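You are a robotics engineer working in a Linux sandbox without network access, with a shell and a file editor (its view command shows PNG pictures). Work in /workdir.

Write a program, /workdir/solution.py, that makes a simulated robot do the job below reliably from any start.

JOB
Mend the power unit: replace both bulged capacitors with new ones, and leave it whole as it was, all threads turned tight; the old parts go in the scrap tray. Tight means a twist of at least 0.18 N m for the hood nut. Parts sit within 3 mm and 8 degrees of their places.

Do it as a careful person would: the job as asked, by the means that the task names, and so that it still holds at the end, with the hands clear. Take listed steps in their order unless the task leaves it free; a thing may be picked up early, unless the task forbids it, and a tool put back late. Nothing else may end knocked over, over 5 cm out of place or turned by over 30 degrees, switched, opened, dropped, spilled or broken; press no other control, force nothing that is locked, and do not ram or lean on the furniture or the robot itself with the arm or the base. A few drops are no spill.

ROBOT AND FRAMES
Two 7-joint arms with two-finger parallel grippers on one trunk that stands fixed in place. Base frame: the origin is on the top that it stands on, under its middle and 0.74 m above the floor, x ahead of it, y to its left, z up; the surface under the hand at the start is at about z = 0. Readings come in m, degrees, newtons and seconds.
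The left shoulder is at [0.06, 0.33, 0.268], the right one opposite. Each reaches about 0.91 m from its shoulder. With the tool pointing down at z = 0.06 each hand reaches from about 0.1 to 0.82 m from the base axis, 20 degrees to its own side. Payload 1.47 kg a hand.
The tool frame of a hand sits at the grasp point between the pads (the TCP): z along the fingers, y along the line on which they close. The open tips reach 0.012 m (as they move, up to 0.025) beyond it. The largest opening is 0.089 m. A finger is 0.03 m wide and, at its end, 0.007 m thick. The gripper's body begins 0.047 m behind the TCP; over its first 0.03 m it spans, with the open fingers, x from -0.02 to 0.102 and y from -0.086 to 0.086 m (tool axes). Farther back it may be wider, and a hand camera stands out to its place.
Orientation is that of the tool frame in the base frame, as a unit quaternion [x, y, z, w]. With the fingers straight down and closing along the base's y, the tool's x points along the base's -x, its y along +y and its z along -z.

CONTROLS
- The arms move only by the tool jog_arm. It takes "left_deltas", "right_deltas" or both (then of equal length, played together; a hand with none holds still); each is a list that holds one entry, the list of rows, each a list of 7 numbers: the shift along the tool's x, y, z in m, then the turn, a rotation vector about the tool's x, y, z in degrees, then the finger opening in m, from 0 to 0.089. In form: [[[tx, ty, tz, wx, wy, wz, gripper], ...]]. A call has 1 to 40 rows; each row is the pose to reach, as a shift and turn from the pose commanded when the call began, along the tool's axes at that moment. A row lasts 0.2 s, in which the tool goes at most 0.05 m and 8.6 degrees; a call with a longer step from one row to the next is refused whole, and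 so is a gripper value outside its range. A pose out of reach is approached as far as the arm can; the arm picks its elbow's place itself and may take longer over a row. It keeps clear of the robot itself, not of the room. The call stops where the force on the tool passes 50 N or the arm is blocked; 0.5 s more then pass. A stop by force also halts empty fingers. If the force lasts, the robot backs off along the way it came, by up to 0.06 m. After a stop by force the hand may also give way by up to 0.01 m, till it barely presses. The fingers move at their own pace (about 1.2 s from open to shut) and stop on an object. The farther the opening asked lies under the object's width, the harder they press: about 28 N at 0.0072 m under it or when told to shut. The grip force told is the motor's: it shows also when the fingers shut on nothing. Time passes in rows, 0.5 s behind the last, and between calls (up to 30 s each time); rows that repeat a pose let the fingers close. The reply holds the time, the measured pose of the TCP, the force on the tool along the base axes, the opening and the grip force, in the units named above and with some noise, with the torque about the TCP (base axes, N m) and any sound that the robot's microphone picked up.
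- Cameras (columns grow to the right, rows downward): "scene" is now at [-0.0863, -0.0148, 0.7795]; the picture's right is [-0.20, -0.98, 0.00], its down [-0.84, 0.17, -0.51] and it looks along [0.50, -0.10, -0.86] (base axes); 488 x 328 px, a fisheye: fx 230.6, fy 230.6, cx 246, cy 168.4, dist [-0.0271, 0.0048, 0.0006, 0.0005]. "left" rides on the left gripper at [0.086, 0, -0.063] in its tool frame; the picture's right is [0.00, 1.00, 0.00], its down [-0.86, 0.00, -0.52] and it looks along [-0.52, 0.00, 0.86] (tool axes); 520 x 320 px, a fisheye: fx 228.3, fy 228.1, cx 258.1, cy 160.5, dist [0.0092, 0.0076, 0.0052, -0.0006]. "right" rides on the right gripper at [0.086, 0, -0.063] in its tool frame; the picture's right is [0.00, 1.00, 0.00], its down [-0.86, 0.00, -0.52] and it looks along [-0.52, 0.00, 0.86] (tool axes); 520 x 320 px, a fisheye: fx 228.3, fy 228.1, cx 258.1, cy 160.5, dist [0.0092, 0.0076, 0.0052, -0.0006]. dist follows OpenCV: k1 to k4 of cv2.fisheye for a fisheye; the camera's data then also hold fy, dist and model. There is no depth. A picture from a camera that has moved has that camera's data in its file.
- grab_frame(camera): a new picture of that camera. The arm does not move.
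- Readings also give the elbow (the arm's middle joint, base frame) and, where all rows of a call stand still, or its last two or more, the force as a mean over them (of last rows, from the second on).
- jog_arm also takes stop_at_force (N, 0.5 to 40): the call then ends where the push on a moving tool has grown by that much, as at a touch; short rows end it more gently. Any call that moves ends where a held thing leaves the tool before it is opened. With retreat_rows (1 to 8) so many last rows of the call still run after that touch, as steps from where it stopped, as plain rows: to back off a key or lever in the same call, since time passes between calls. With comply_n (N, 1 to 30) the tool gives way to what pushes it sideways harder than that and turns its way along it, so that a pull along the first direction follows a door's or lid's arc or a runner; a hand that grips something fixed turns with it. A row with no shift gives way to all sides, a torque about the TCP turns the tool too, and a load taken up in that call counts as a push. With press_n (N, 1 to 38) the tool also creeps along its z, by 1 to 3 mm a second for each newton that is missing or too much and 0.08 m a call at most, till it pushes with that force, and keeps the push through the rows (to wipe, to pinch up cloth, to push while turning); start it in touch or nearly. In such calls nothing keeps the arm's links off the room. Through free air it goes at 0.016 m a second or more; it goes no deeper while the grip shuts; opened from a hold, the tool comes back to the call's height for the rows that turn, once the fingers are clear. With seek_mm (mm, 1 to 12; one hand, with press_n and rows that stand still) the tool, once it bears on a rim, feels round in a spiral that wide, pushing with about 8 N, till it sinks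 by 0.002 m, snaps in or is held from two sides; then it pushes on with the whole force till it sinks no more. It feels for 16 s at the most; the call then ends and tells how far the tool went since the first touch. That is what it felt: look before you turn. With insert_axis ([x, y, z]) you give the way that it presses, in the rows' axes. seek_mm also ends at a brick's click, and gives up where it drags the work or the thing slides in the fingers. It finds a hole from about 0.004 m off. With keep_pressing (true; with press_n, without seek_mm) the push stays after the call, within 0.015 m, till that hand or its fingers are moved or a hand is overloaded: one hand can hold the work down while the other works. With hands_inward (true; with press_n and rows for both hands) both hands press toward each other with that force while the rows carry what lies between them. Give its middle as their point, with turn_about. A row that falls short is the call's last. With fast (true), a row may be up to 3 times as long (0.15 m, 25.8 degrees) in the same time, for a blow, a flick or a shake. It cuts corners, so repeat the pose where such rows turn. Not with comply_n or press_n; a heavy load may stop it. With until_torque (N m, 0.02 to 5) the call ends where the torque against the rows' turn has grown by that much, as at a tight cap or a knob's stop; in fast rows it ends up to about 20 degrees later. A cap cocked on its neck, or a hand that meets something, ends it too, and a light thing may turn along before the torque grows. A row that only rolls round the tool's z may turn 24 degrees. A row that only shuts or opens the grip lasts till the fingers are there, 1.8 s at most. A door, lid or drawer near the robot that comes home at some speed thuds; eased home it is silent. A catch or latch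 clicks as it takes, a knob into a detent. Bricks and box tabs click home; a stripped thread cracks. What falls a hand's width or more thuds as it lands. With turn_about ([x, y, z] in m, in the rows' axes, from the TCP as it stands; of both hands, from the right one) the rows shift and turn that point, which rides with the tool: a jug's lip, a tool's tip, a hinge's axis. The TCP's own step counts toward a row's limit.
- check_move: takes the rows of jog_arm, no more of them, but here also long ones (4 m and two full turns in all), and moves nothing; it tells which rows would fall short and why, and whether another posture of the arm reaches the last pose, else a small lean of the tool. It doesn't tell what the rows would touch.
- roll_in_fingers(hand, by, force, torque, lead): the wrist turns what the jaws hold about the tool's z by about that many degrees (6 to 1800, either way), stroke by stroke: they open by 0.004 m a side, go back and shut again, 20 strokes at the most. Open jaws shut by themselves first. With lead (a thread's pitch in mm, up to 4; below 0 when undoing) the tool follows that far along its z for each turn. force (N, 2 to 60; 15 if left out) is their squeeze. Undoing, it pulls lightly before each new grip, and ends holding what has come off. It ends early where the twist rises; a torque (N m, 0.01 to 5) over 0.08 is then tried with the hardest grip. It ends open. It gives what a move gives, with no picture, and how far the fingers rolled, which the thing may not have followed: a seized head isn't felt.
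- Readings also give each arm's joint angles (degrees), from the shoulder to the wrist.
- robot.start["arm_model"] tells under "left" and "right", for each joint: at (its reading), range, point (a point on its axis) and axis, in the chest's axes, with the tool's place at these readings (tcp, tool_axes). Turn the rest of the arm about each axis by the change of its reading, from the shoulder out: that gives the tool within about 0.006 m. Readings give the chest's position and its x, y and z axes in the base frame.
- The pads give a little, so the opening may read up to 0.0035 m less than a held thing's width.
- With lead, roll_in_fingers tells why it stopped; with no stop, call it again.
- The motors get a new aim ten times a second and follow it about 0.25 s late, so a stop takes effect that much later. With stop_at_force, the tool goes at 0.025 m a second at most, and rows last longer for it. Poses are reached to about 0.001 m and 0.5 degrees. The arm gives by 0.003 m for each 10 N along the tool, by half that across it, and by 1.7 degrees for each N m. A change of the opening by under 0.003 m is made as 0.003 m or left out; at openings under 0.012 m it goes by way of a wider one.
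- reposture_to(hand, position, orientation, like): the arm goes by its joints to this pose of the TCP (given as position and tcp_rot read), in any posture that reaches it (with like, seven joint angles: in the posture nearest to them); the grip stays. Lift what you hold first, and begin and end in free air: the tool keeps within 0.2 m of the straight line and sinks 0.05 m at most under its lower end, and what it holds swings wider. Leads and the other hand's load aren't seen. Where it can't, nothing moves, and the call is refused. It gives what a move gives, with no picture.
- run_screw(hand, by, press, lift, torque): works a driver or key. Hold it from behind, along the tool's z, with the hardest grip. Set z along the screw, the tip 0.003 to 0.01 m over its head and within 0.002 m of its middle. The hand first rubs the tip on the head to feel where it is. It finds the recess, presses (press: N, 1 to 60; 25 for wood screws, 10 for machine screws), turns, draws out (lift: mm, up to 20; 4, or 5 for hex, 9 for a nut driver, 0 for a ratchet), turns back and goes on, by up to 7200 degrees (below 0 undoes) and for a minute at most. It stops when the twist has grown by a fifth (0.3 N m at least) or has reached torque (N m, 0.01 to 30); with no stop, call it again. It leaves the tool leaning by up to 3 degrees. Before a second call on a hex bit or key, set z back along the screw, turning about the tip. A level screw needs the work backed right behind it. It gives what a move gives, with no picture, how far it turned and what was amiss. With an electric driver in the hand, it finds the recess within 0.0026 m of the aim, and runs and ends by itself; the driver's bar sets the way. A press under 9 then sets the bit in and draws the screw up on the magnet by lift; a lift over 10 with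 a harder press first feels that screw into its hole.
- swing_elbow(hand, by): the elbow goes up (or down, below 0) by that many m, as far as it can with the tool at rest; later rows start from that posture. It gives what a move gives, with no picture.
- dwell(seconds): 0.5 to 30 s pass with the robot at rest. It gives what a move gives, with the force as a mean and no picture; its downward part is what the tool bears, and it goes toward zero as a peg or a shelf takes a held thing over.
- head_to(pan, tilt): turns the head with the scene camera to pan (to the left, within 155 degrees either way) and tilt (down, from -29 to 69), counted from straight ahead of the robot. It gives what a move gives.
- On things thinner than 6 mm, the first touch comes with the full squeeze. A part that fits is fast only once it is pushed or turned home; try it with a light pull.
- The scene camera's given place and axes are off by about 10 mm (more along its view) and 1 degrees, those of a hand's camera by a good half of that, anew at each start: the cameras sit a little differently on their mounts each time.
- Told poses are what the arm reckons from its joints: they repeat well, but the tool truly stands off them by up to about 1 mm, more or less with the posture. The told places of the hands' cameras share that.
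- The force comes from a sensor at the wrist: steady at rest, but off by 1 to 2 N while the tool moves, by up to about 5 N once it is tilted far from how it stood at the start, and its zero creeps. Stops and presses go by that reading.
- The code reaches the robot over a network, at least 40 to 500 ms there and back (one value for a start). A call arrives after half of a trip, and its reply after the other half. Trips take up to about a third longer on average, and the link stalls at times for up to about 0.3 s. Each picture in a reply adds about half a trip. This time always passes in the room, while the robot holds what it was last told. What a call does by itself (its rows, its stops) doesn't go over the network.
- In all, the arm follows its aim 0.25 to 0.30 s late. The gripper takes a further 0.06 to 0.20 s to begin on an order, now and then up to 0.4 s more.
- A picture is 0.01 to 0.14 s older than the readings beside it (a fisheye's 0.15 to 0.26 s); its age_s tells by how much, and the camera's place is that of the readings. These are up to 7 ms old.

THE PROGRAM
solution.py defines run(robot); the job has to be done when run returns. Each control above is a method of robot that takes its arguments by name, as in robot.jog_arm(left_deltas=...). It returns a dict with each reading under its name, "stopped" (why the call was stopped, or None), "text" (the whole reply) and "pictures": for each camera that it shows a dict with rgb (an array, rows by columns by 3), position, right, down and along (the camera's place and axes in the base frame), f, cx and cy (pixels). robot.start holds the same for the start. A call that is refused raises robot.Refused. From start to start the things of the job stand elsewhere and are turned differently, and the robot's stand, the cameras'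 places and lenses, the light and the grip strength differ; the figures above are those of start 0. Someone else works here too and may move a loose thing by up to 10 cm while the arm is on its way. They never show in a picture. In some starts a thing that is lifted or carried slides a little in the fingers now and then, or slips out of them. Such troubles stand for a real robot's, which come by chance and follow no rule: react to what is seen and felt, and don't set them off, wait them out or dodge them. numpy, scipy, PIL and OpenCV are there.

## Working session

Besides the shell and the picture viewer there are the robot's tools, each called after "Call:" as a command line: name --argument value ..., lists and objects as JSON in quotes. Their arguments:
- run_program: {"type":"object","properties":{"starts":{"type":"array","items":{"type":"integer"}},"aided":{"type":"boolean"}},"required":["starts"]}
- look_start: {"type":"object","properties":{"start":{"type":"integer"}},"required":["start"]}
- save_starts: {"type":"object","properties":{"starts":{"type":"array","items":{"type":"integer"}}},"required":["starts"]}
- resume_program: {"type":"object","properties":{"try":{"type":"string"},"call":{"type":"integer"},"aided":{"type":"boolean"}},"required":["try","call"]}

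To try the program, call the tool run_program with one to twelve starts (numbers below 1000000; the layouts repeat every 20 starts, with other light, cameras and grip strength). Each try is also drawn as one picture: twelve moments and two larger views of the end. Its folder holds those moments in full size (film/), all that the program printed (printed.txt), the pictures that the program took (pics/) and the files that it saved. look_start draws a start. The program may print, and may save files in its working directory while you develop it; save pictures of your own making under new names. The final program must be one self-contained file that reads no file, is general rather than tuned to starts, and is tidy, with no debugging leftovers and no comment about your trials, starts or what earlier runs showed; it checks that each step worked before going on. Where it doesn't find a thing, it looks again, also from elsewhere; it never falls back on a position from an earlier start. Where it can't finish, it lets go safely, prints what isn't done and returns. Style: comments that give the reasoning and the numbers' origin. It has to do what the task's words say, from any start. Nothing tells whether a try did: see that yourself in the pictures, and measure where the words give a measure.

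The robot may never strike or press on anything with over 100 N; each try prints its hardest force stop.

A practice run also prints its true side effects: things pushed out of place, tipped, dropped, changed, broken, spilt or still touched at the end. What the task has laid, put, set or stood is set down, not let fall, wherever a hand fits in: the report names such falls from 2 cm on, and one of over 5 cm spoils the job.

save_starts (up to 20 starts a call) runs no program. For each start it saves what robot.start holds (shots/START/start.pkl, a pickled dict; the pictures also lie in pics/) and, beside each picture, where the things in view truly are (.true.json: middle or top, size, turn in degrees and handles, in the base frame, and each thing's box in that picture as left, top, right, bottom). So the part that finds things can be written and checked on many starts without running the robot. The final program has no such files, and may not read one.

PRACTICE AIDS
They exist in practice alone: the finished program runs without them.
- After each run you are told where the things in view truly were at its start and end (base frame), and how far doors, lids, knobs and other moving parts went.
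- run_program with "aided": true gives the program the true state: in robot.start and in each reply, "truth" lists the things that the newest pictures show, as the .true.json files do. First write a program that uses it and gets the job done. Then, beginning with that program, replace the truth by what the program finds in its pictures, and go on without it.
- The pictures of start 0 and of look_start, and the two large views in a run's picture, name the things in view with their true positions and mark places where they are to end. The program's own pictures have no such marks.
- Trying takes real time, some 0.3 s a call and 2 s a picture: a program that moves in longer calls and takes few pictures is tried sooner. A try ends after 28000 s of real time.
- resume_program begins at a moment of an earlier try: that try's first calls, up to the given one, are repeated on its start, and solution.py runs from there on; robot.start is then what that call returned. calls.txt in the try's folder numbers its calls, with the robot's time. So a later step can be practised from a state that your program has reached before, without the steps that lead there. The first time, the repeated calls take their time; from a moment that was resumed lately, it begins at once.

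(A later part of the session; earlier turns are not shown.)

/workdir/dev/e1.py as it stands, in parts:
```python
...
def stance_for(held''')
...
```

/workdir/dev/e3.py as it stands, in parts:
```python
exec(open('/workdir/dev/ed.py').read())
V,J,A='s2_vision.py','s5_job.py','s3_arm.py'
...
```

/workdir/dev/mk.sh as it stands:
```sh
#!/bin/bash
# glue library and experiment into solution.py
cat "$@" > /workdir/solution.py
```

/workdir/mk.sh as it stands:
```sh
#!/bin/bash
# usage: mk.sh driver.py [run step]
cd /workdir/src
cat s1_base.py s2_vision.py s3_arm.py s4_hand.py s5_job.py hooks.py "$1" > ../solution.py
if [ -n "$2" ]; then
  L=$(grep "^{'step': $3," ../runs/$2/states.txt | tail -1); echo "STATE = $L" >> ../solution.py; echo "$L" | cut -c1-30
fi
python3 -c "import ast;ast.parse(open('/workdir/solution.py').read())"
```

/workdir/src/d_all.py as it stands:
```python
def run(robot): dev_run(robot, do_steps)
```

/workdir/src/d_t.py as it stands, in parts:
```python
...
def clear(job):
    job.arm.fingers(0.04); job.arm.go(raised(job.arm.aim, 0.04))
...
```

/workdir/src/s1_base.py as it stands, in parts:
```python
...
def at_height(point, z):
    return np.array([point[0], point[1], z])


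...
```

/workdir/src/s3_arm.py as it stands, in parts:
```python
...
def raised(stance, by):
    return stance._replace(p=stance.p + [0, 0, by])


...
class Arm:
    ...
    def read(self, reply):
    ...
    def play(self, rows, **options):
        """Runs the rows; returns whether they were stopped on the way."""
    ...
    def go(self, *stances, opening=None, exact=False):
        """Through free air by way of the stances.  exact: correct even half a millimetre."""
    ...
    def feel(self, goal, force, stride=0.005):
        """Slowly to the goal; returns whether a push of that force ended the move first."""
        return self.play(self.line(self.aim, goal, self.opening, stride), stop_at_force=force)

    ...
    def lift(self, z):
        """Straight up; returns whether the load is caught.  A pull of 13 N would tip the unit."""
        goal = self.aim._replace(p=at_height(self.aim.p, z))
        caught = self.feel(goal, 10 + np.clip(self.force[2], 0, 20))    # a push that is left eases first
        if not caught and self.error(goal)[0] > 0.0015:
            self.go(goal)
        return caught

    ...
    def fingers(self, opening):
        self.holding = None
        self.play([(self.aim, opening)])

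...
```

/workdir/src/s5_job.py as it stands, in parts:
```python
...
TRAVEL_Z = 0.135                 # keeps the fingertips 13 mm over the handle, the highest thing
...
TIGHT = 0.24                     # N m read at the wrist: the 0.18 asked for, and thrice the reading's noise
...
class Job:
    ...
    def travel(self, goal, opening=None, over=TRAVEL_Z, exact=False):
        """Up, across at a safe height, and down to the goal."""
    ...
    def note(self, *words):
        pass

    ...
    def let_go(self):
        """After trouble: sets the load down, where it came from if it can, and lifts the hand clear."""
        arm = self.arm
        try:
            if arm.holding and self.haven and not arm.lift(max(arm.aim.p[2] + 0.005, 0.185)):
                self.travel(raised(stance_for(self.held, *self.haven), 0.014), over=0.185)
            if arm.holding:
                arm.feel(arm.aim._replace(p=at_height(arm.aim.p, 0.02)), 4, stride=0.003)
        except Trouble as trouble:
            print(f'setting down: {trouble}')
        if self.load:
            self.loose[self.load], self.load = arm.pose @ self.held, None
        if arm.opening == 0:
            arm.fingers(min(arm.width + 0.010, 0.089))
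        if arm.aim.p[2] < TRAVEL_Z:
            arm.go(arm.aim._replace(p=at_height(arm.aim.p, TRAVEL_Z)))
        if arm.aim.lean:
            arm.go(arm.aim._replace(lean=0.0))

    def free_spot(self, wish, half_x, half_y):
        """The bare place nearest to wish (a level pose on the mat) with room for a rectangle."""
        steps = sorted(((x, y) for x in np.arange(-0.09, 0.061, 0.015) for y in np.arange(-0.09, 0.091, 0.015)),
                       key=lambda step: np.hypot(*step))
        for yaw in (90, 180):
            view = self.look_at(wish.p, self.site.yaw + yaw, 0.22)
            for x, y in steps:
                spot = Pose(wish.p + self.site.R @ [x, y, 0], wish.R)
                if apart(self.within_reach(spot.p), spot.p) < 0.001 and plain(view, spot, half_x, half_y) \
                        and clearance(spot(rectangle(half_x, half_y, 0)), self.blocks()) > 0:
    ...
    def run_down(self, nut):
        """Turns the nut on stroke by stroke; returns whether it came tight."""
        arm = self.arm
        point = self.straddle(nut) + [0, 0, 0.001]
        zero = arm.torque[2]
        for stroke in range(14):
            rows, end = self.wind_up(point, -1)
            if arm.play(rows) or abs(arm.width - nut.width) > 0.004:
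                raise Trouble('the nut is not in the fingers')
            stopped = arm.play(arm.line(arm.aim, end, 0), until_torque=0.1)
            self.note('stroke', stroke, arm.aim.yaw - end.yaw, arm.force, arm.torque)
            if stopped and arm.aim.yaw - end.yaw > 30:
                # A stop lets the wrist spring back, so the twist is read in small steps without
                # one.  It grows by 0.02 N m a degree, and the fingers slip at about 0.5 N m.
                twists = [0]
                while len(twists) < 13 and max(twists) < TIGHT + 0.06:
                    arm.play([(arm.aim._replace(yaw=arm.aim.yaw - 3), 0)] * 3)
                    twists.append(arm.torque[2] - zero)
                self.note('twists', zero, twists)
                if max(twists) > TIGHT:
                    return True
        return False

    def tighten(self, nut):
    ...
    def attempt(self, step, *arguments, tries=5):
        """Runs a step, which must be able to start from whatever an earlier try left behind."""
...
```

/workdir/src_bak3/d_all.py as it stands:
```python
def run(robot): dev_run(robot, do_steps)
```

```bash
cd /workdir && sed -n 640,960p src/s5_job.py; cat src/d_t.py
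```

```text
        self.locate_tray()
        view, tried = self.locate_holder(), []
        near = at_height(self.loose.get('capacitor', self.holder).p, HOLDER_Z)
        for count, place in enumerate(self.places_round(near)):
            if count or apart(place, self.holder.p) > 0.02:
                view = self.look_at(place, z=0.16)
            guesses = self.cap_guesses(view, place)
            self.note('guesses', [(round(g.quality, 2), round(g.evidence), np.round(g.pose.p * 1000)) for g in guesses])
            # An old one is likely near where it fell; of the new ones, one that stands ready goes first.
            guesses.sort(key=lambda guess: apart(guess.pose.p, near) if bulged else not self.in_holder(guess.pose, 0.008))
            for guess in guesses[:3]:
                if all(apart(point, guess.pose.p) > 0.01 for point in tried):
                    tried.append(guess.pose.p)
                    # Two close views at right angles give the whole pose, but one may be against the light.
                    views = [self.look_at(guess.pose.p, self.side_yaw(guess.pose.p) + more, 0.125) for more in (90, 0)]
                    match = self.cap_in(views, guess.pose.p, 0.02)
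                    self.note('cap', match.quality, match.pose.p * 1000, match.pose.R[:, 2], match.pose.yaw)
                    if match.quality > 0.44 and self.could_be_loose(views[1], match.pose):
                        yield match._replace(quality=max(match.quality, (match.quality + guess.quality) / 2)), views[1]

    def find_loose(self, bulged):
        """A loose capacitor, old or new, and the blocks round it.

        Shadows match by up to 0.55, and so may a capacitor in shade: such a find is the last resort."""
        finds = []
        for match, view in self.loose_caps(bulged):
            if self.is_bulged(match.pose) if bulged else match.quality > 0.5:
                finds.append((match, view))
                if bulged or match.quality > 0.6:
                    break
        if not finds:
            raise Trouble('no such capacitor is to be found')
        (cap, _, _), view = max(finds, key=lambda find: find[0].quality)
        if stands(cap):                                                 # its stripe does not show from above
            cap = turned_to(cap, self.side_yaw(cap.p) + 180)
        self.loose['capacitor'] = cap
        others = [other.pose for other in self.cap_guesses(view, cap.p) if apart(other.pose.p, cap.p) > 0.02 and other.quality > 0.7]
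        return cap, self.blocks() + [cap_block(other) for other in others]

    def in_holder(self, cap, within=0.004):
        return stands(cap) and any(apart(cap.p, self.holder([0, y, 0])) < within for y in HOLES)

    def take_standing(self, cap):
        """Grips a standing capacitor from above, with the camera on its stripe if the wrist can."""
        arm, views = self.arm, []
        for _ in range(4):
            self.travel(Stance(cap.p + [0, 0, CAP_ABOVE + 0.04], arm.easy_yaw(cap.p, cap.yaw + 180)), 0.037)
            views.append(self.look())
            guess = search(views[-1], CAP, cap.p, 0.005, [cap.R @ R for R in STANDING_TURNS])[0].pose
            guess = turned_to(guess, stripe_heading(views, guess))
            if self.in_holder(guess, 0.006):                            # then it rests on its flat underside
                match = fit(views, CAP, level(guess.p, self.holder.p[2] + CAP_H / 2, guess.yaw))
            else:
                match = fit(views, CAP, guess, rise=0.003, tilt=4)
            self.note('standing', match.quality, match.pose.p * 1000, match.pose.yaw, guess.yaw)
            if fit(views[-1:], CAP, match.pose).quality < 0.4:
                raise Trouble('the capacitor is no longer where it was seen')
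            turned, cap = wrap(match.pose.yaw - cap.yaw), match.pose
            if abs(turned) < 15:
                break
        stance = Stance(cap([0, 0, CAP_ABOVE]), arm.easy_yaw(cap.p, cap.yaw + 180))
        arm.go(raised(stance, 0.03), exact=True)
        self.grip('capacitor', cap, stance, 2 * CAP_R)
        return cap

    def take_lying(self, cap, blocks, leaning):
        """Grips a lying capacitor across its body if the fingers have room; returns whether they had.

        leaning: the hand leans 20 degrees towards its top, so that at 70 it would stand upright."""
        arm = self.arm
        towards, pitch = heading(cap.R[:, 2]), np.degrees(np.arcsin(cap.R[2, 2]))
        yaw = arm.easy_yaw(cap.p, towards + 180, 360 if leaning else 180)
        grasps = side_grasps(cap, yaw, pitch - 20, (0.006, 0.011, 0.003)) if leaning else side_grasps(cap, yaw, 0.0, (0, 0.008, -0.008))
        room, stance, opening = roomiest(grasps, blocks)
        self.note('room', leaning, room, wrap(yaw - towards, 180), opening)
        above = Stance(at_height(cap.p, TRAVEL_Z), yaw)
        if abs(wrap(yaw - towards, 180)) > 1 or room < 0.002 or not arm.reaches(above, raised(stance, 0.05), stance):
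            return False
        self.travel(above, opening)
        arm.go(raised(stance, 0.05))
        match = fit([self.look()], CAP, cap, tilt=1)
        self.note('pregrasp', match.quality, (match.pose.p - cap.p) * 1000)
        if match.quality < 0.35 or apart(match.pose.p, cap.p) > 0.003:
            raise Trouble('the capacitor is no longer where it was seen')
        arm.go(raised(stance, 0.03), exact=True)
        self.grip('capacitor', cap, stance, 2 * CAP_R)
        arm.go(raised(stance, 0.05), above)
        return True

    def drag_clear(self, cap, blocks):
        """Slides a hemmed-in capacitor to where the fingers fit, their tips riding on its back."""
        arm = self.arm
        yaw = arm.easy_yaw(cap.p, heading(cap.R[:, 2]), 180)
        outline = cap_block(cap)
        body = at_height(outline.top.p, cap.p[2]) + chop(rectangle(outline.half_x, outline.half_y, 0), 0.004)[:, 0] @ outline.top.R.T
        moves = []
        for length in (0.015, 0.03, 0.045, 0.06):
            for angle in range(0, 360, 30):
                shift = outline.top.R @ turn('z', angle) @ [length, 0, 0]
                way = min(clearance(body + shift * share, blocks) for share in (0.2, 0.4, 0.6, 0.8, 1))
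                room = roomiest(side_grasps(Pose(cap.p + shift, cap.R), yaw, 0, [0]), blocks)[0]
                spare = clearance(body + shift, blocks)
                moves.append((min(way - clearance(body, blocks), 0) * 3 + room + min(spare, 0.018) / 5 - length / 100, shift))
        shift = max(moves, key=lambda move: move[0])[1]
        self.note('drag', shift * 1000)
        stance = Stance(cap.p + [0, 0, 0.011 + REACH_OF_TIPS], yaw)
        self.travel(raised(stance, 0.012), 0.012, exact=True)
        if arm.feel(raised(stance, -0.004), 3, stride=0.002):
            arm.play(arm.line(arm.aim, arm.aim._replace(p=arm.aim.p + shift), 0.012, 0.003), press_n=5)
            arm.aim = arm.aim._replace(p=arm.pose.p)
        arm.go(raised(arm.aim, 0.04))
        self.loose['capacitor'] = Pose(cap.p + shift, cap.R)

    # ------------------------------------------------------------------------ old capacitors

    def socket(self, y):
        """A seated capacitor's pose in the unit's frame; every stripe faces the same end."""
        return level([0, y], BOARD_Z + CAP_H / 2, -90)

    def tell_bulged(self):
        self.sight_unit()
        views = [self.look_at(self.unit([0, y, BOARD_Z + CAP_H]), self.unit.yaw + 180, 0.15) for y in (0.044, -0.044)]
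        stains = {y: stained(views, self.unit @ self.socket(y)) for y in SOCKETS}
        self.note('stains', stains)
        ranked = sorted(SOCKETS, key=stains.get, reverse=True)
        if stains[ranked[1]] < 2 * stains[ranked[2]] + 0.05:
            raise Trouble('it is not clear which capacitors are bulged')
        self.bulged = sorted(ranked[:2])
        self.scrapped = self.tray_share(self.locate_tray())

    def tray_floor(self, x=0.0, y=0.0):
        return self.tray @ Pose([x, y, TRAY_FLOOR_Z - TRAY_Z])

    def tray_share(self, view):
        share = covered(view, self.tray_floor(), 0.04, 0.056)
        self.note('tray share', share)
        return share

    def tray_gained(self):
        """Whether one more capacitor lies in the tray; each hides a tenth of its floor or more."""
        share = self.tray_share(self.locate_tray())
        if share < self.scrapped + 0.04:
            return False
        self.scrapped = share
        self.loose.pop('capacitor', None)
        return True

    def pull(self, y, bulged=True):
        """Draws a capacitor straight out of its socket, which takes about 9 N."""
        arm = self.arm
        self.travel(Stance(self.unit([0, y, 0.108]), self.unit.yaw + 90), 0.035)
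        view = self.look()
        self.check_unit(view)
        cap = self.unit @ self.socket(y)
        self.note('old', fit([view], CAP, cap).quality, stained([view], cap))
        if bulged and stained([view], cap) < 0.2:
            if 'capacitor' in self.loose:                               # it came out before it slipped
                self.filled.discard(y)
            raise Moved('the bulged capacitor is not where it was')
        stance = Stance(cap.p + [0, 0, CAP_ABOVE], cap.yaw + 180)
        arm.descend(raised(stance, 0.03), exact=True)
        self.grip('capacitor', cap, stance, 2 * CAP_R)
        if arm.feel(raised(stance, 0.02), 25, stride=0.003):
            raise Trouble('the capacitor does not come out')
        self.filled.discard(y)

    def retrieve(self):
        """Picks up an old capacitor that has fallen."""
        for _ in range(4):
            cap, blocks = self.find_loose(bulged=True)
            if stands(cap):
                return self.take_standing(cap)
            if self.take_lying(cap, blocks, leaning=False):
                return cap
            self.drag_clear(cap, blocks)
        raise Trouble('the fallen capacitor cannot be gripped')

    def scrap(self):
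        """Sets the held capacitor down on the barer half of the tray's floor."""
        arm = self.arm
        self.travel(Stance(at_height(self.tray.p, 0.155), self.side_yaw(self.tray.p)), over=0.155)
        view = self.locate_tray()
        spot = min((self.tray_floor(y=y) for y in (0.029, -0.029)), key=lambda spot: covered(view, spot, 0.035, 0.02))
        upright = stands(arm.pose @ self.held)
        yaw = arm.easy_yaw(spot.p, spot.yaw + 90 * upright, 180)
        point = spot.p + [0, 0, PIN_H + CAP_H / 2 if upright else CAP_R]
        if upright:
            # It cannot stand on its pins and tips over to its left, so it is given room there.
            point -= 0.02 * (tool_pose(Stance(point, yaw)) @ self.held).R[:, 1]
        stance = stance_for(self.held, point, yaw, 0.0)
        self.travel(raised(stance, 0.02))
        self.note('scrap', self.lower(stance))
        self.loose['capacitor'] = self.release(0.036)

    def remove_cap(self, index):
        y = self.bulged[index]
        if y in self.filled:
            self.pull(y)
        elif self.tray_gained():
            return
        else:
            self.retrieve()
        self.scrap()
        if not self.tray_gained():
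            raise Trouble('the old capacitor is not in the tray')

    # ------------------------------------------------------------------------ new capacitors

    def stand_in_holder(self, blocks):
        """Stands the held capacitor in a free hole of the holder; returns its pose there."""
        arm = self.arm
        view = self.locate_holder()
        holes = [self.holder @ Pose([0, y, 0]) for y in HOLES]
        self.note('holes', [fit([view], HOLE, hole).quality for hole in holes])
        holes = sorted((hole.p + [0, 0, CAP_H / 2] for hole in holes if fit([view], HOLE, hole).quality > 0.6),
                       key=lambda hole: -apart(hole, self.unit.p))
        upright = stance_for(self.held, np.zeros(3), 0).lean < 30
        yaws = [self.unit.yaw - 90 - yaw_in_hand(self.held)] if upright else LEANING_YAWS
        cap = self.lean_down([stance_for(self.held, hole, arm.easy_yaw(hole, yaw)) for hole in holes for yaw in yaws], blocks, 0.036)
        self.loose['capacitor'] = level(cap.p, holes[0][2], cap.yaw)
        return self.loose['capacitor']

    def lay_aside(self, spot):
        """Lays the held capacitor down where it can be taken with a leaning hand."""
        arm = self.arm
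        towards = heading((tool_pose(Stance(np.zeros(3), 0.0)) @ self.held).R[:, 2])
        stance = stance_for(self.held, spot.p + [0, 0, CAP_R], arm.easy_yaw(spot.p, self.site.yaw - 90 - towards), 0.0)
        self.travel(raised(stance, 0.014))
        self.note('aside', self.lower(stance, MAT_Z + 0.004))
        self.loose['capacitor'] = self.release(0.036)

    def standing_spare(self):
        """Finds a spare and, if it lies, stands it in the holder."""
        for _ in range(6):
            cap, blocks = self.find_loose(bulged=False)
            if stands(cap):
                return cap, blocks
            if self.take_lying(cap, blocks, leaning=True):
                return self.stand_in_holder(blocks), blocks
            if self.take_lying(cap, blocks, leaning=False):
                self.lay_aside(self.free_spot(self.site @ level([-0.135, -0.08], MAT_Z, 0), 0.035, 0.04))
            else:
                self.drag_clear(cap, blocks)
        raise Trouble('no spare capacitor could be stood up')

    def take_spare(self):
        """Ends with a new capacitor held from above, its stripe towards the camera."""
        cap, blocks = self.standing_spare()
        for _ in range(3):
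            cap = self.take_standing(cap)
            if self.in_holder(cap) and abs(wrap(yaw_in_hand(self.held) - 180)) < 10:
                self.haven = cap.p, self.arm.aim.yaw
                return
            cap = self.stand_in_holder(blocks)
        raise Trouble('the spare capacitor cannot be gripped square')

    def install_cap(self, index):
        y = self.bulged[index]
        seat = self.socket(y)
        self.sight_unit()
        if y in self.filled:                                            # an earlier try left it there askew
            self.pull(y, bulged=False)
            self.stand_in_holder(self.blocks())
        self.take_spare()
        self.recheck(HELD_CAP, self.look())
        self.travel(raised(self.seat_stance(HELD_CAP, seat), 0.06), over=0.155)
        self.arm.descend(raised(self.seat_stance(HELD_CAP, seat), PIN_H + 0.006))
        self.mate(HELD_CAP, seat, PIN_H, 18)                            # the pins slide from 10 N on
        self.release(0.035, 0.04)
        self.filled.add(y)
        self.loose.pop('capacitor', None)
        match = fit([self.look()], CAP, self.unit @ seat, rise=0.004, tilt=3)
        self.note('new', match.quality, (self.unit.local(match.pose.p) - seat.p) * 1000, match.pose.yaw - self.unit.yaw, match.pose.R[:2, 2] * 57.3)
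        if match.quality < 0.35 or np.linalg.norm(self.unit.local(match.pose.p) - seat.p) > 0.004:
            raise Trouble('the new capacitor does not sit right')

    # ------------------------------------------------------------------------ all of it

    def park_right_arm(self):
        """Out to its own side, turning with the shoulder so that the wrist stays as it is."""
        arm = Arm(self.robot, 'right')
        up = Stance(np.array([0.3, arm.aim.p[1], 0.36]), arm.aim.yaw)
        arm.go(arm.aim._replace(p=at_height(arm.aim.p, 0.36)), up, Stance(np.array([0.2, -0.6, 0.36]), arm.aim.yaw - 90))

    def withdraw(self):
        """High over the front of the unit."""
        self.travel(Stance(self.site([-0.02, -0.05, 0.22]), self.site.yaw + 90))

    def attempt(self, step, *arguments, tries=5):
        """Runs a step, which must be able to start from whatever an earlier try left behind."""
        moved = False
        for left in reversed(range(tries)):
            try:
                if self.site and abs(self.arm.joints[2]) > 30:          # straight moves let the elbow wander
                    self.withdraw()
                    self.arm.straighten()
                if moved:
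                    self.sight_unit()
                return step(*arguments)
            except (Trouble, self.robot.Refused) as trouble:
                print(f'{step.__name__.replace("_", " ")}: {trouble}')
                moved = isinstance(trouble, Moved)
                self.let_go()
                if not left:
                    raise

    def steps(self):
        """(what, how, with what), in the leaflet's order."""
        return [('clear the right arm away', self.park_right_arm), ('find the unit', self.find_unit),
                *[(f'take the {part.name} off', self.take_off, part) for part in (*NUTS, HOOD_PART, BAR_PART)],
                ('tell the bulged capacitors', self.tell_bulged),
                *[(f'scrap bulged capacitor {k + 1}', self.remove_cap, k) for k in range(2)],
                *[(f'fit new capacitor {k + 1}', self.install_cap, k) for k in range(2)],
                *[(f'put the {part.name} back', self.put_back, part) for part in (BAR_PART, HOOD_PART, *NUTS)],
                *[(f'tighten the {nut.name}', self.tighten, nut) for nut in NUTS],
                ('withdraw the hand', self.withdraw)]
def probe(job, nut, way, n, step):
    arm = job.arm
    point = job.straddle(nut)
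    st = Stance(point, arm.middle_yaw(point) - way * 100)
    arm.play([(arm.aim, 0.034)] + arm.line(arm.aim, st, 0.034) + [(st, 0)])
    T = [arm.torque[2]]
    for k in range(n):
        arm.play([(arm.aim._replace(yaw=arm.aim.yaw + way * step), 0)] * 3); T.append(arm.torque[2])
    job.note('PROBE', nut.name, way, np.array(T))
def clear(job):
    job.arm.fingers(0.04); job.arm.go(raised(job.arm.aim, 0.04))
def body(job):
    do_steps(job, [0, 1])
    arm = job.arm
    for nut in NUTS:
        probe(job, nut, 1, 16, 1.5)
        arm.play(arm.line(arm.aim, Stance(arm.aim.p + [0, 0, 0.0005], arm.aim.yaw + 170), 0)); clear(job)
        job.note('RAN', job.run_down(nut))
        D = []
        for k in range(5):
            arm.read(job.robot._r.dwell(seconds=0.5)); D.append(arm.torque[2])
        job.note('DWELL', np.array(D)); clear(job)
        if nut is NUTS[0]:
            probe(job, nut, 1, 16, 1.5)
        else:
            probe(job, nut, -1, 24, 1.5); clear(job); probe(job, nut, 1, 20, 1.5)
        clear(job)
def run(robot): dev_run(robot, body)
```

```bash
cd /workdir && ls runs | tail -20 && for d in runs/021*; do echo $d; grep -E "^\* (PROBE|twists|DWELL|RAN)" $d/log.txt; done; cat runs/021*104/printed.txt | head -40
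```

```text
019_start87
019_start88
019_start89
019_start90
019_start91
020_start100
020_start101
020_start102
020_start103
020_start104
020_start105
020_start106
020_start107
020_start108
020_start109
020_start110
020_start111
021_start102
021_start104
021_start107
runs/021_start102
* PROBE left nut 1 [-0.03 -0.03 -0.03 -0.03 -0.04 -0.04 -0.04 -0.03 -0.03 -0.03 -0.03 -0.03 -0.02 -0.02 -0.03 -0.02 -0.04]
* twists 0 (0, 0.05, 0.11, 0.14, 0.22, 0.22, 0.31)
* RAN True
* DWELL [0.11 0.12 0.14 0.11 0.01]
* PROBE left nut 1 [ 0.   -0.1  -0.1  -0.14 -0.11 -0.06 -0.09 -0.1  -0.08 -0.07 -0.05 -0.03 -0.02 -0.02  0.08 -0.1  -0.17]
* PROBE right nut 1 [ 0.04  0.    0.04  0.05 -0.02 -0.02 -0.03 -0.04  0.01 -0.02 -0.03  0.   -0.01 -0.02 -0.01 -0.02 -0.01]
* twists 0.01 (0, 0.13, 0.10, 0.15, 0.13, 0.19, 0.20, 0.30)
* RAN True
* DWELL [0.18 0.13 0.13 0.12 0.13]
* PROBE right nut -1 [0.03 0.4  0.38 0.27 0.38 0.34 0.3  0.18 0.3  0.27 0.28 0.3  0.29 0.22 0.22 0.27 0.22 0.18 0.19 0.16 0.16 0.13 0.13 0.07 0.08]
* PROBE right nut 1 [-0.07 -0.1  -0.11 -0.11 -0.11 -0.08  0.   -0.02  0.01  0.01  0.06 -0.09 -0.18 -0.09 -0.26 -0.22 -0.34 -0.31 -0.13 -0.17 -0.15]
runs/021_start104
* PROBE left nut 1 [-0.02 -0.03 -0.03 -0.03 -0.03 -0.04 -0.03 -0.02 -0.02 -0.03 -0.04 -0.03 -0.02 -0.02 -0.02 -0.03 -0.03]
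* twists 0 (0, 0.08, 0.10, 0.07, 0.07, 0.07, 0.12, 0.09, 0.09, 0.11, 0.11, 0.08, 0.10)
* twists 0 (0, 0.16, 0.15, 0.21, 0.15, 0.24, 0.22, 0.23, 0.27, 0.22, 0.32)
* RAN True
* DWELL [0.15 0.13 0.15 0.11 0.11]
* PROBE left nut 1 [-0.07 -0.16 -0.23 -0.23 -0.2  -0.2  -0.16 -0.21 -0.21 -0.21 -0.14 -0.09 -0.18 -0.23 -0.14 -0.14 -0.13]
* PROBE right nut 1 [-0.01 -0.01  0.    0.05  0.03 -0.03 -0.04 -0.04 -0.03 -0.04 -0.01 -0.02 -0.02 -0.02 -0.02 -0.02 -0.01]
* twists 0 (0, 0.11, 0.09, 0.12, 0.19, 0.21, 0.24, 0.27, 0.25, 0.33)
* RAN True
* DWELL [0.21 0.21 0.08 0.16 0.14]
* PROBE right nut -1 [0.05 0.42 0.34 0.35 0.33 0.32 0.31 0.3  0.23 0.29 0.29 0.24 0.23 0.27 0.28 0.22 0.2  0.2  0.16 0.16 0.17 0.09 0.12 0.04 0.01]
* PROBE right nut 1 [-0.05 -0.14 -0.06 -0.07 -0.06 -0.07 -0.04 -0.01 -0.01  0.04  0.05 -0.09 -0.2  -0.29 -0.41 -0.39 -0.38 -0.3  -0.21 -0.19 -0.14]
runs/021_start107
* PROBE left nut 1 [-0.02 -0.02 -0.02 -0.02 -0.02 -0.02 -0.03 -0.02 -0.02 -0.02 -0.02 -0.03 -0.03 -0.02 -0.02 -0.02 -0.01]
* twists 0.01 (0, 0.06, 0.10, 0.15, 0.13, 0.21, 0.21, 0.33)
* RAN True
* DWELL [0.17 0.05 0.19 0.13 0.15]
* PROBE left nut 1 [-0.01 -0.08 -0.08 -0.03  0.01 -0.04  0.03  0.05  0.1   0.13 -0.18 -0.17 -0.15 -0.28 -0.13 -0.05 -0.13]
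* PROBE right nut 1 [ 0.   -0.04 -0.02 -0.02 -0.02 -0.01  0.   -0.01 -0.01 -0.01 -0.01 -0.02 -0.03 -0.01 -0.01  0.    0.01]
* twists 0.01 (0, 0.23, 0.25, 0.22, 0.26, 0.39)
* RAN True
* DWELL [0.22 0.14 0.25 0.12 0.08]
* PROBE right nut -1 [ 0.09  0.39  0.34  0.41  0.32  0.39  0.3   0.29  0.24  0.32  0.3   0.27  0.15  0.21  0.21  0.15  0.2   0.19  0.15  0.07  0.05  0.1   0.   -0.03 -0.04]
* PROBE right nut 1 [-0.01 -0.14 -0.07 -0.12 -0.08 -0.12 -0.03 -0.06 -0.06 -0.07 -0.03  0.05  0.04  0.09  0.1  -0.05 -0.08 -0.16 -0.29 -0.35 -0.28]
END ok 294.1 []
```

```bash
cd /workdir && for d in runs/020*; do echo $d; grep -E "^\* (twists|proud)" $d/log.txt; done; ls runs/020*101
```

```text
runs/020_start100
runs/020_start101
* twists 0.01 (0, 0.31)
* proud 0.70
* twists 0.01 (0, 0.32)
* proud 0.80
runs/020_start102
* twists 0.02 (0, 0.16, 0.23, 0.24, 0.28, 0.38)
* proud 1.30
* twists 0.02 (0, 0.12, 0.20, 0.29, 0.28, 0.18, 0.24, 0.35)
* proud 1.30
runs/020_start103
* twists 0.01 (0, 0.16, 0.07, 0.18, 0.24, 0.33)
* proud 0.40
* twists 0 (0, 0.26, 0.24, 0.33)
* proud 0.30
runs/020_start104
* twists 0.01 (0, 0.07, 0.14, 0.14, 0.20, 0.21, 0.29, 0.31)
* proud -0.20
* twists 0.01 (0, 0.21, 0.25, 0.25, 0.20, 0.39)
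* proud 0.10
runs/020_start105
* twists 0 (0, 0.12, 0.16, 0.21, 0.20, 0.38)
* proud 1.388e-14
* twists 0.02 (0, 0.14, 0.15, 0.22, 0.31)
* proud 0.20
runs/020_start106
* twists 0 (0, 0.23, 0.30)
* proud -0.20
* twists 0 (0, 0.07, 0.07, 0.10, 0.17, 0.14, 0.15, 0.18, 0.23, 0.33)
* proud -0.50
runs/020_start107
* twists 0 (0, 0.09, 0.06, 0.08, 0.09, 0.04, 0.02, -0.04, -0.06, 0.15, 0.12, 0.19, 0.20)
* twists 0 (0, 0.35)
* proud 0.50
* twists 0 (0, 0.20, 0.20, 0.34)
* proud 0.60
runs/020_start108
* twists 0.01 (0, 0.18, 0.13, 0.19, 0.20, 0.27, 0.32)
* proud 0.60
* twists -0.01 (0, 0.1, 0.09, 0.15, 0.16, 0.23, 0.27, 0.35)
* proud 0.50
runs/020_start109
runs/020_start110
* twists 0 (0, 0.06, 0.07, 0.15, 0.19, 0.26, 0.21, 0.34)
* proud 0.30
* twists 0 (0, 0.22, 0.22, 0.35)
* proud 0.30
runs/020_start111
calls.txt
film
film.png
log.txt
pics
printed.txt
solution.py
states.txt
views.pkl
```

```bash
cd /workdir && rm -rf src_bak4 && cp -r src src_bak4 && cat dev/ed.py && cat > dev/e4.py <<'EOF'
import sys; sys.path.insert(0, '/workdir/dev')
import re
P = '/workdir/src/s5_job.py'
s = open(P).read()
def sub(a, b):
    global s
    assert s.count(a) == 1, (s.count(a), a)
    s = s.replace(a, b)
sub('''            if stopped and arm.aim.yaw - end.yaw > 30:
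                # A stop lets the wrist spring back, so the twist is read in small steps without
                # one.  It grows by 0.02 N m a degree, and the fingers slip at about 0.5 N m.
                twists = [0]
                while len(twists) < 13 and max(twists) < TIGHT + 0.06:
                    arm.play([(arm.aim._replace(yaw=arm.aim.yaw - 3), 0)] * 3)
                    twists.append(arm.torque[2] - zero)
                self.note('twists', zero, twists)
                if max(twists) > TIGHT:
                    return True
        return False
''', '''            if stopped and arm.aim.yaw - end.yaw > 45 and self.twist_home(zero) > TIGHT:
                return True
        return False

    def twist_home(self, zero):
        """Turns a seated nut on; returns the twist that three readings have reached.

        A stop lets the wrist spring back, so it goes in small steps without one.  The reading
        jitters, and swells and fades as the pads ride over the knurl; they slip at about
        0.4 N m, which spares the thread."""
        arm, twists = self.arm, [0, 0, 0]
        for _ in range(20):
            arm.play([(arm.aim._replace(yaw=arm.aim.yaw - 3), 0)] * 3)
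            twists.append(arm.torque[2] - zero)
            if sorted(twists)[-3] > TIGHT + 0.04:
                break
        self.note('twists', zero, twists[3:])
        return sorted(twists)[-3]
''')
sub('''        """After trouble: sets the load down, where it came from if it can, and lifts the hand clear."""
        arm = self.arm
        try:
            if arm.holding and self.haven and not arm.lift(max(arm.aim.p[2] + 0.005, 0.185)):
                self.travel(raised(stance_for(self.held, *self.haven), 0.014), over=0.185)
            if arm.holding:
                arm.feel(arm.aim._replace(p=at_height(arm.aim.p, 0.02)), 4, stride=0.003)
        except Trouble as trouble:
            print(f'setting down: {trouble}')
        if self.load:
            self.loose[self.load], self.load = arm.pose @ self.held, None
        if arm.opening == 0:
            arm.fingers(min(arm.width + 0.010, 0.089))
        if arm.aim.p[2] < TRAVEL_Z:
            arm.go(arm.aim._replace(p=at_height(arm.aim.p, TRAVEL_Z)))
        if arm.aim.lean:
            arm.go(arm.aim._replace(lean=0.0))
''', '''        """After trouble: sets the load down, where it came from if it can, and lifts the hand clear."""
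        arm = self.arm

        def carry_back():
            if arm.holding and self.haven and not arm.lift(max(arm.aim.p[2] + 0.005, 0.185)):
                self.travel(raised(stance_for(self.held, *self.haven), 0.014), over=0.185)

        def set_down():
            if arm.holding:
                arm.feel(arm.aim._replace(p=at_height(arm.aim.p, 0.02)), 4, stride=0.003)

        def open_and_rise():
            if self.load:
                self.loose[self.load], self.load = arm.pose @ self.held, None
            if arm.opening == 0:
                arm.fingers(min(arm.width + 0.010, 0.089))
            if arm.aim.p[2] < TRAVEL_Z:
                arm.go(arm.aim._replace(p=at_height(arm.aim.p, TRAVEL_Z)))
            if arm.aim.lean:
                arm.go(arm.aim._replace(lean=0.0))

        for stage in (carry_back, set_down, open_and_rise):
            try:
                stage()
            except (Trouble, self.robot.Refused) as trouble:
                print(f'letting go: {trouble}')
''')
open(P, 'w').write(s)
open('/workdir/src/s6_run.py', 'w').write('''

def run(robot):
    job = Job(robot)
    steps = job.steps()
    for done, (_, step, *arguments) in enumerate(steps):
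        try:
            job.attempt(step, *arguments)
        except Exception as error:                                      # whatever it was, the hand must end clear
            job.let_go()
            print(f'Stopped: {error}.  Not done: ' + ', '.join(what for what, *_ in steps[done:]) + '.')
            return
    print('Done: both capacitors are replaced, the old ones are in the tray and the nuts are tight.')
''')
EOF
python3 dev/e4.py && ./mk.sh d_all.py && grep -n "TIGHT" src/s5_job.py
```

```text
def sub(f, old, new, count=1):
    p='/workdir/src/'+f; s=open(p).read()
    assert s.count(old)>=1, ('missing', old[:60])
    assert count!=1 or s.count(old)==1, ('ambiguous', old[:60])
    open(p,'w').write(s.replace(old,new))
def cut(f, a, b, new):
    p='/workdir/src/'+f; s=open(p).read()
    assert s.count(a)==1, ('start', s.count(a), a[:60])
    i=s.index(a); j=s.index(b,i+1) if b else len(s)
    open(p,'w').write(s[:i]+new+s[j:])
20:TIGHT = 0.24                     # N m read at the wrist: the 0.18 asked for, and thrice the reading's noise
560:            if stopped and arm.aim.yaw - end.yaw > 45 and self.twist_home(zero) > TIGHT:
574:            if sorted(twists)[-3] > TIGHT + 0.04:
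```

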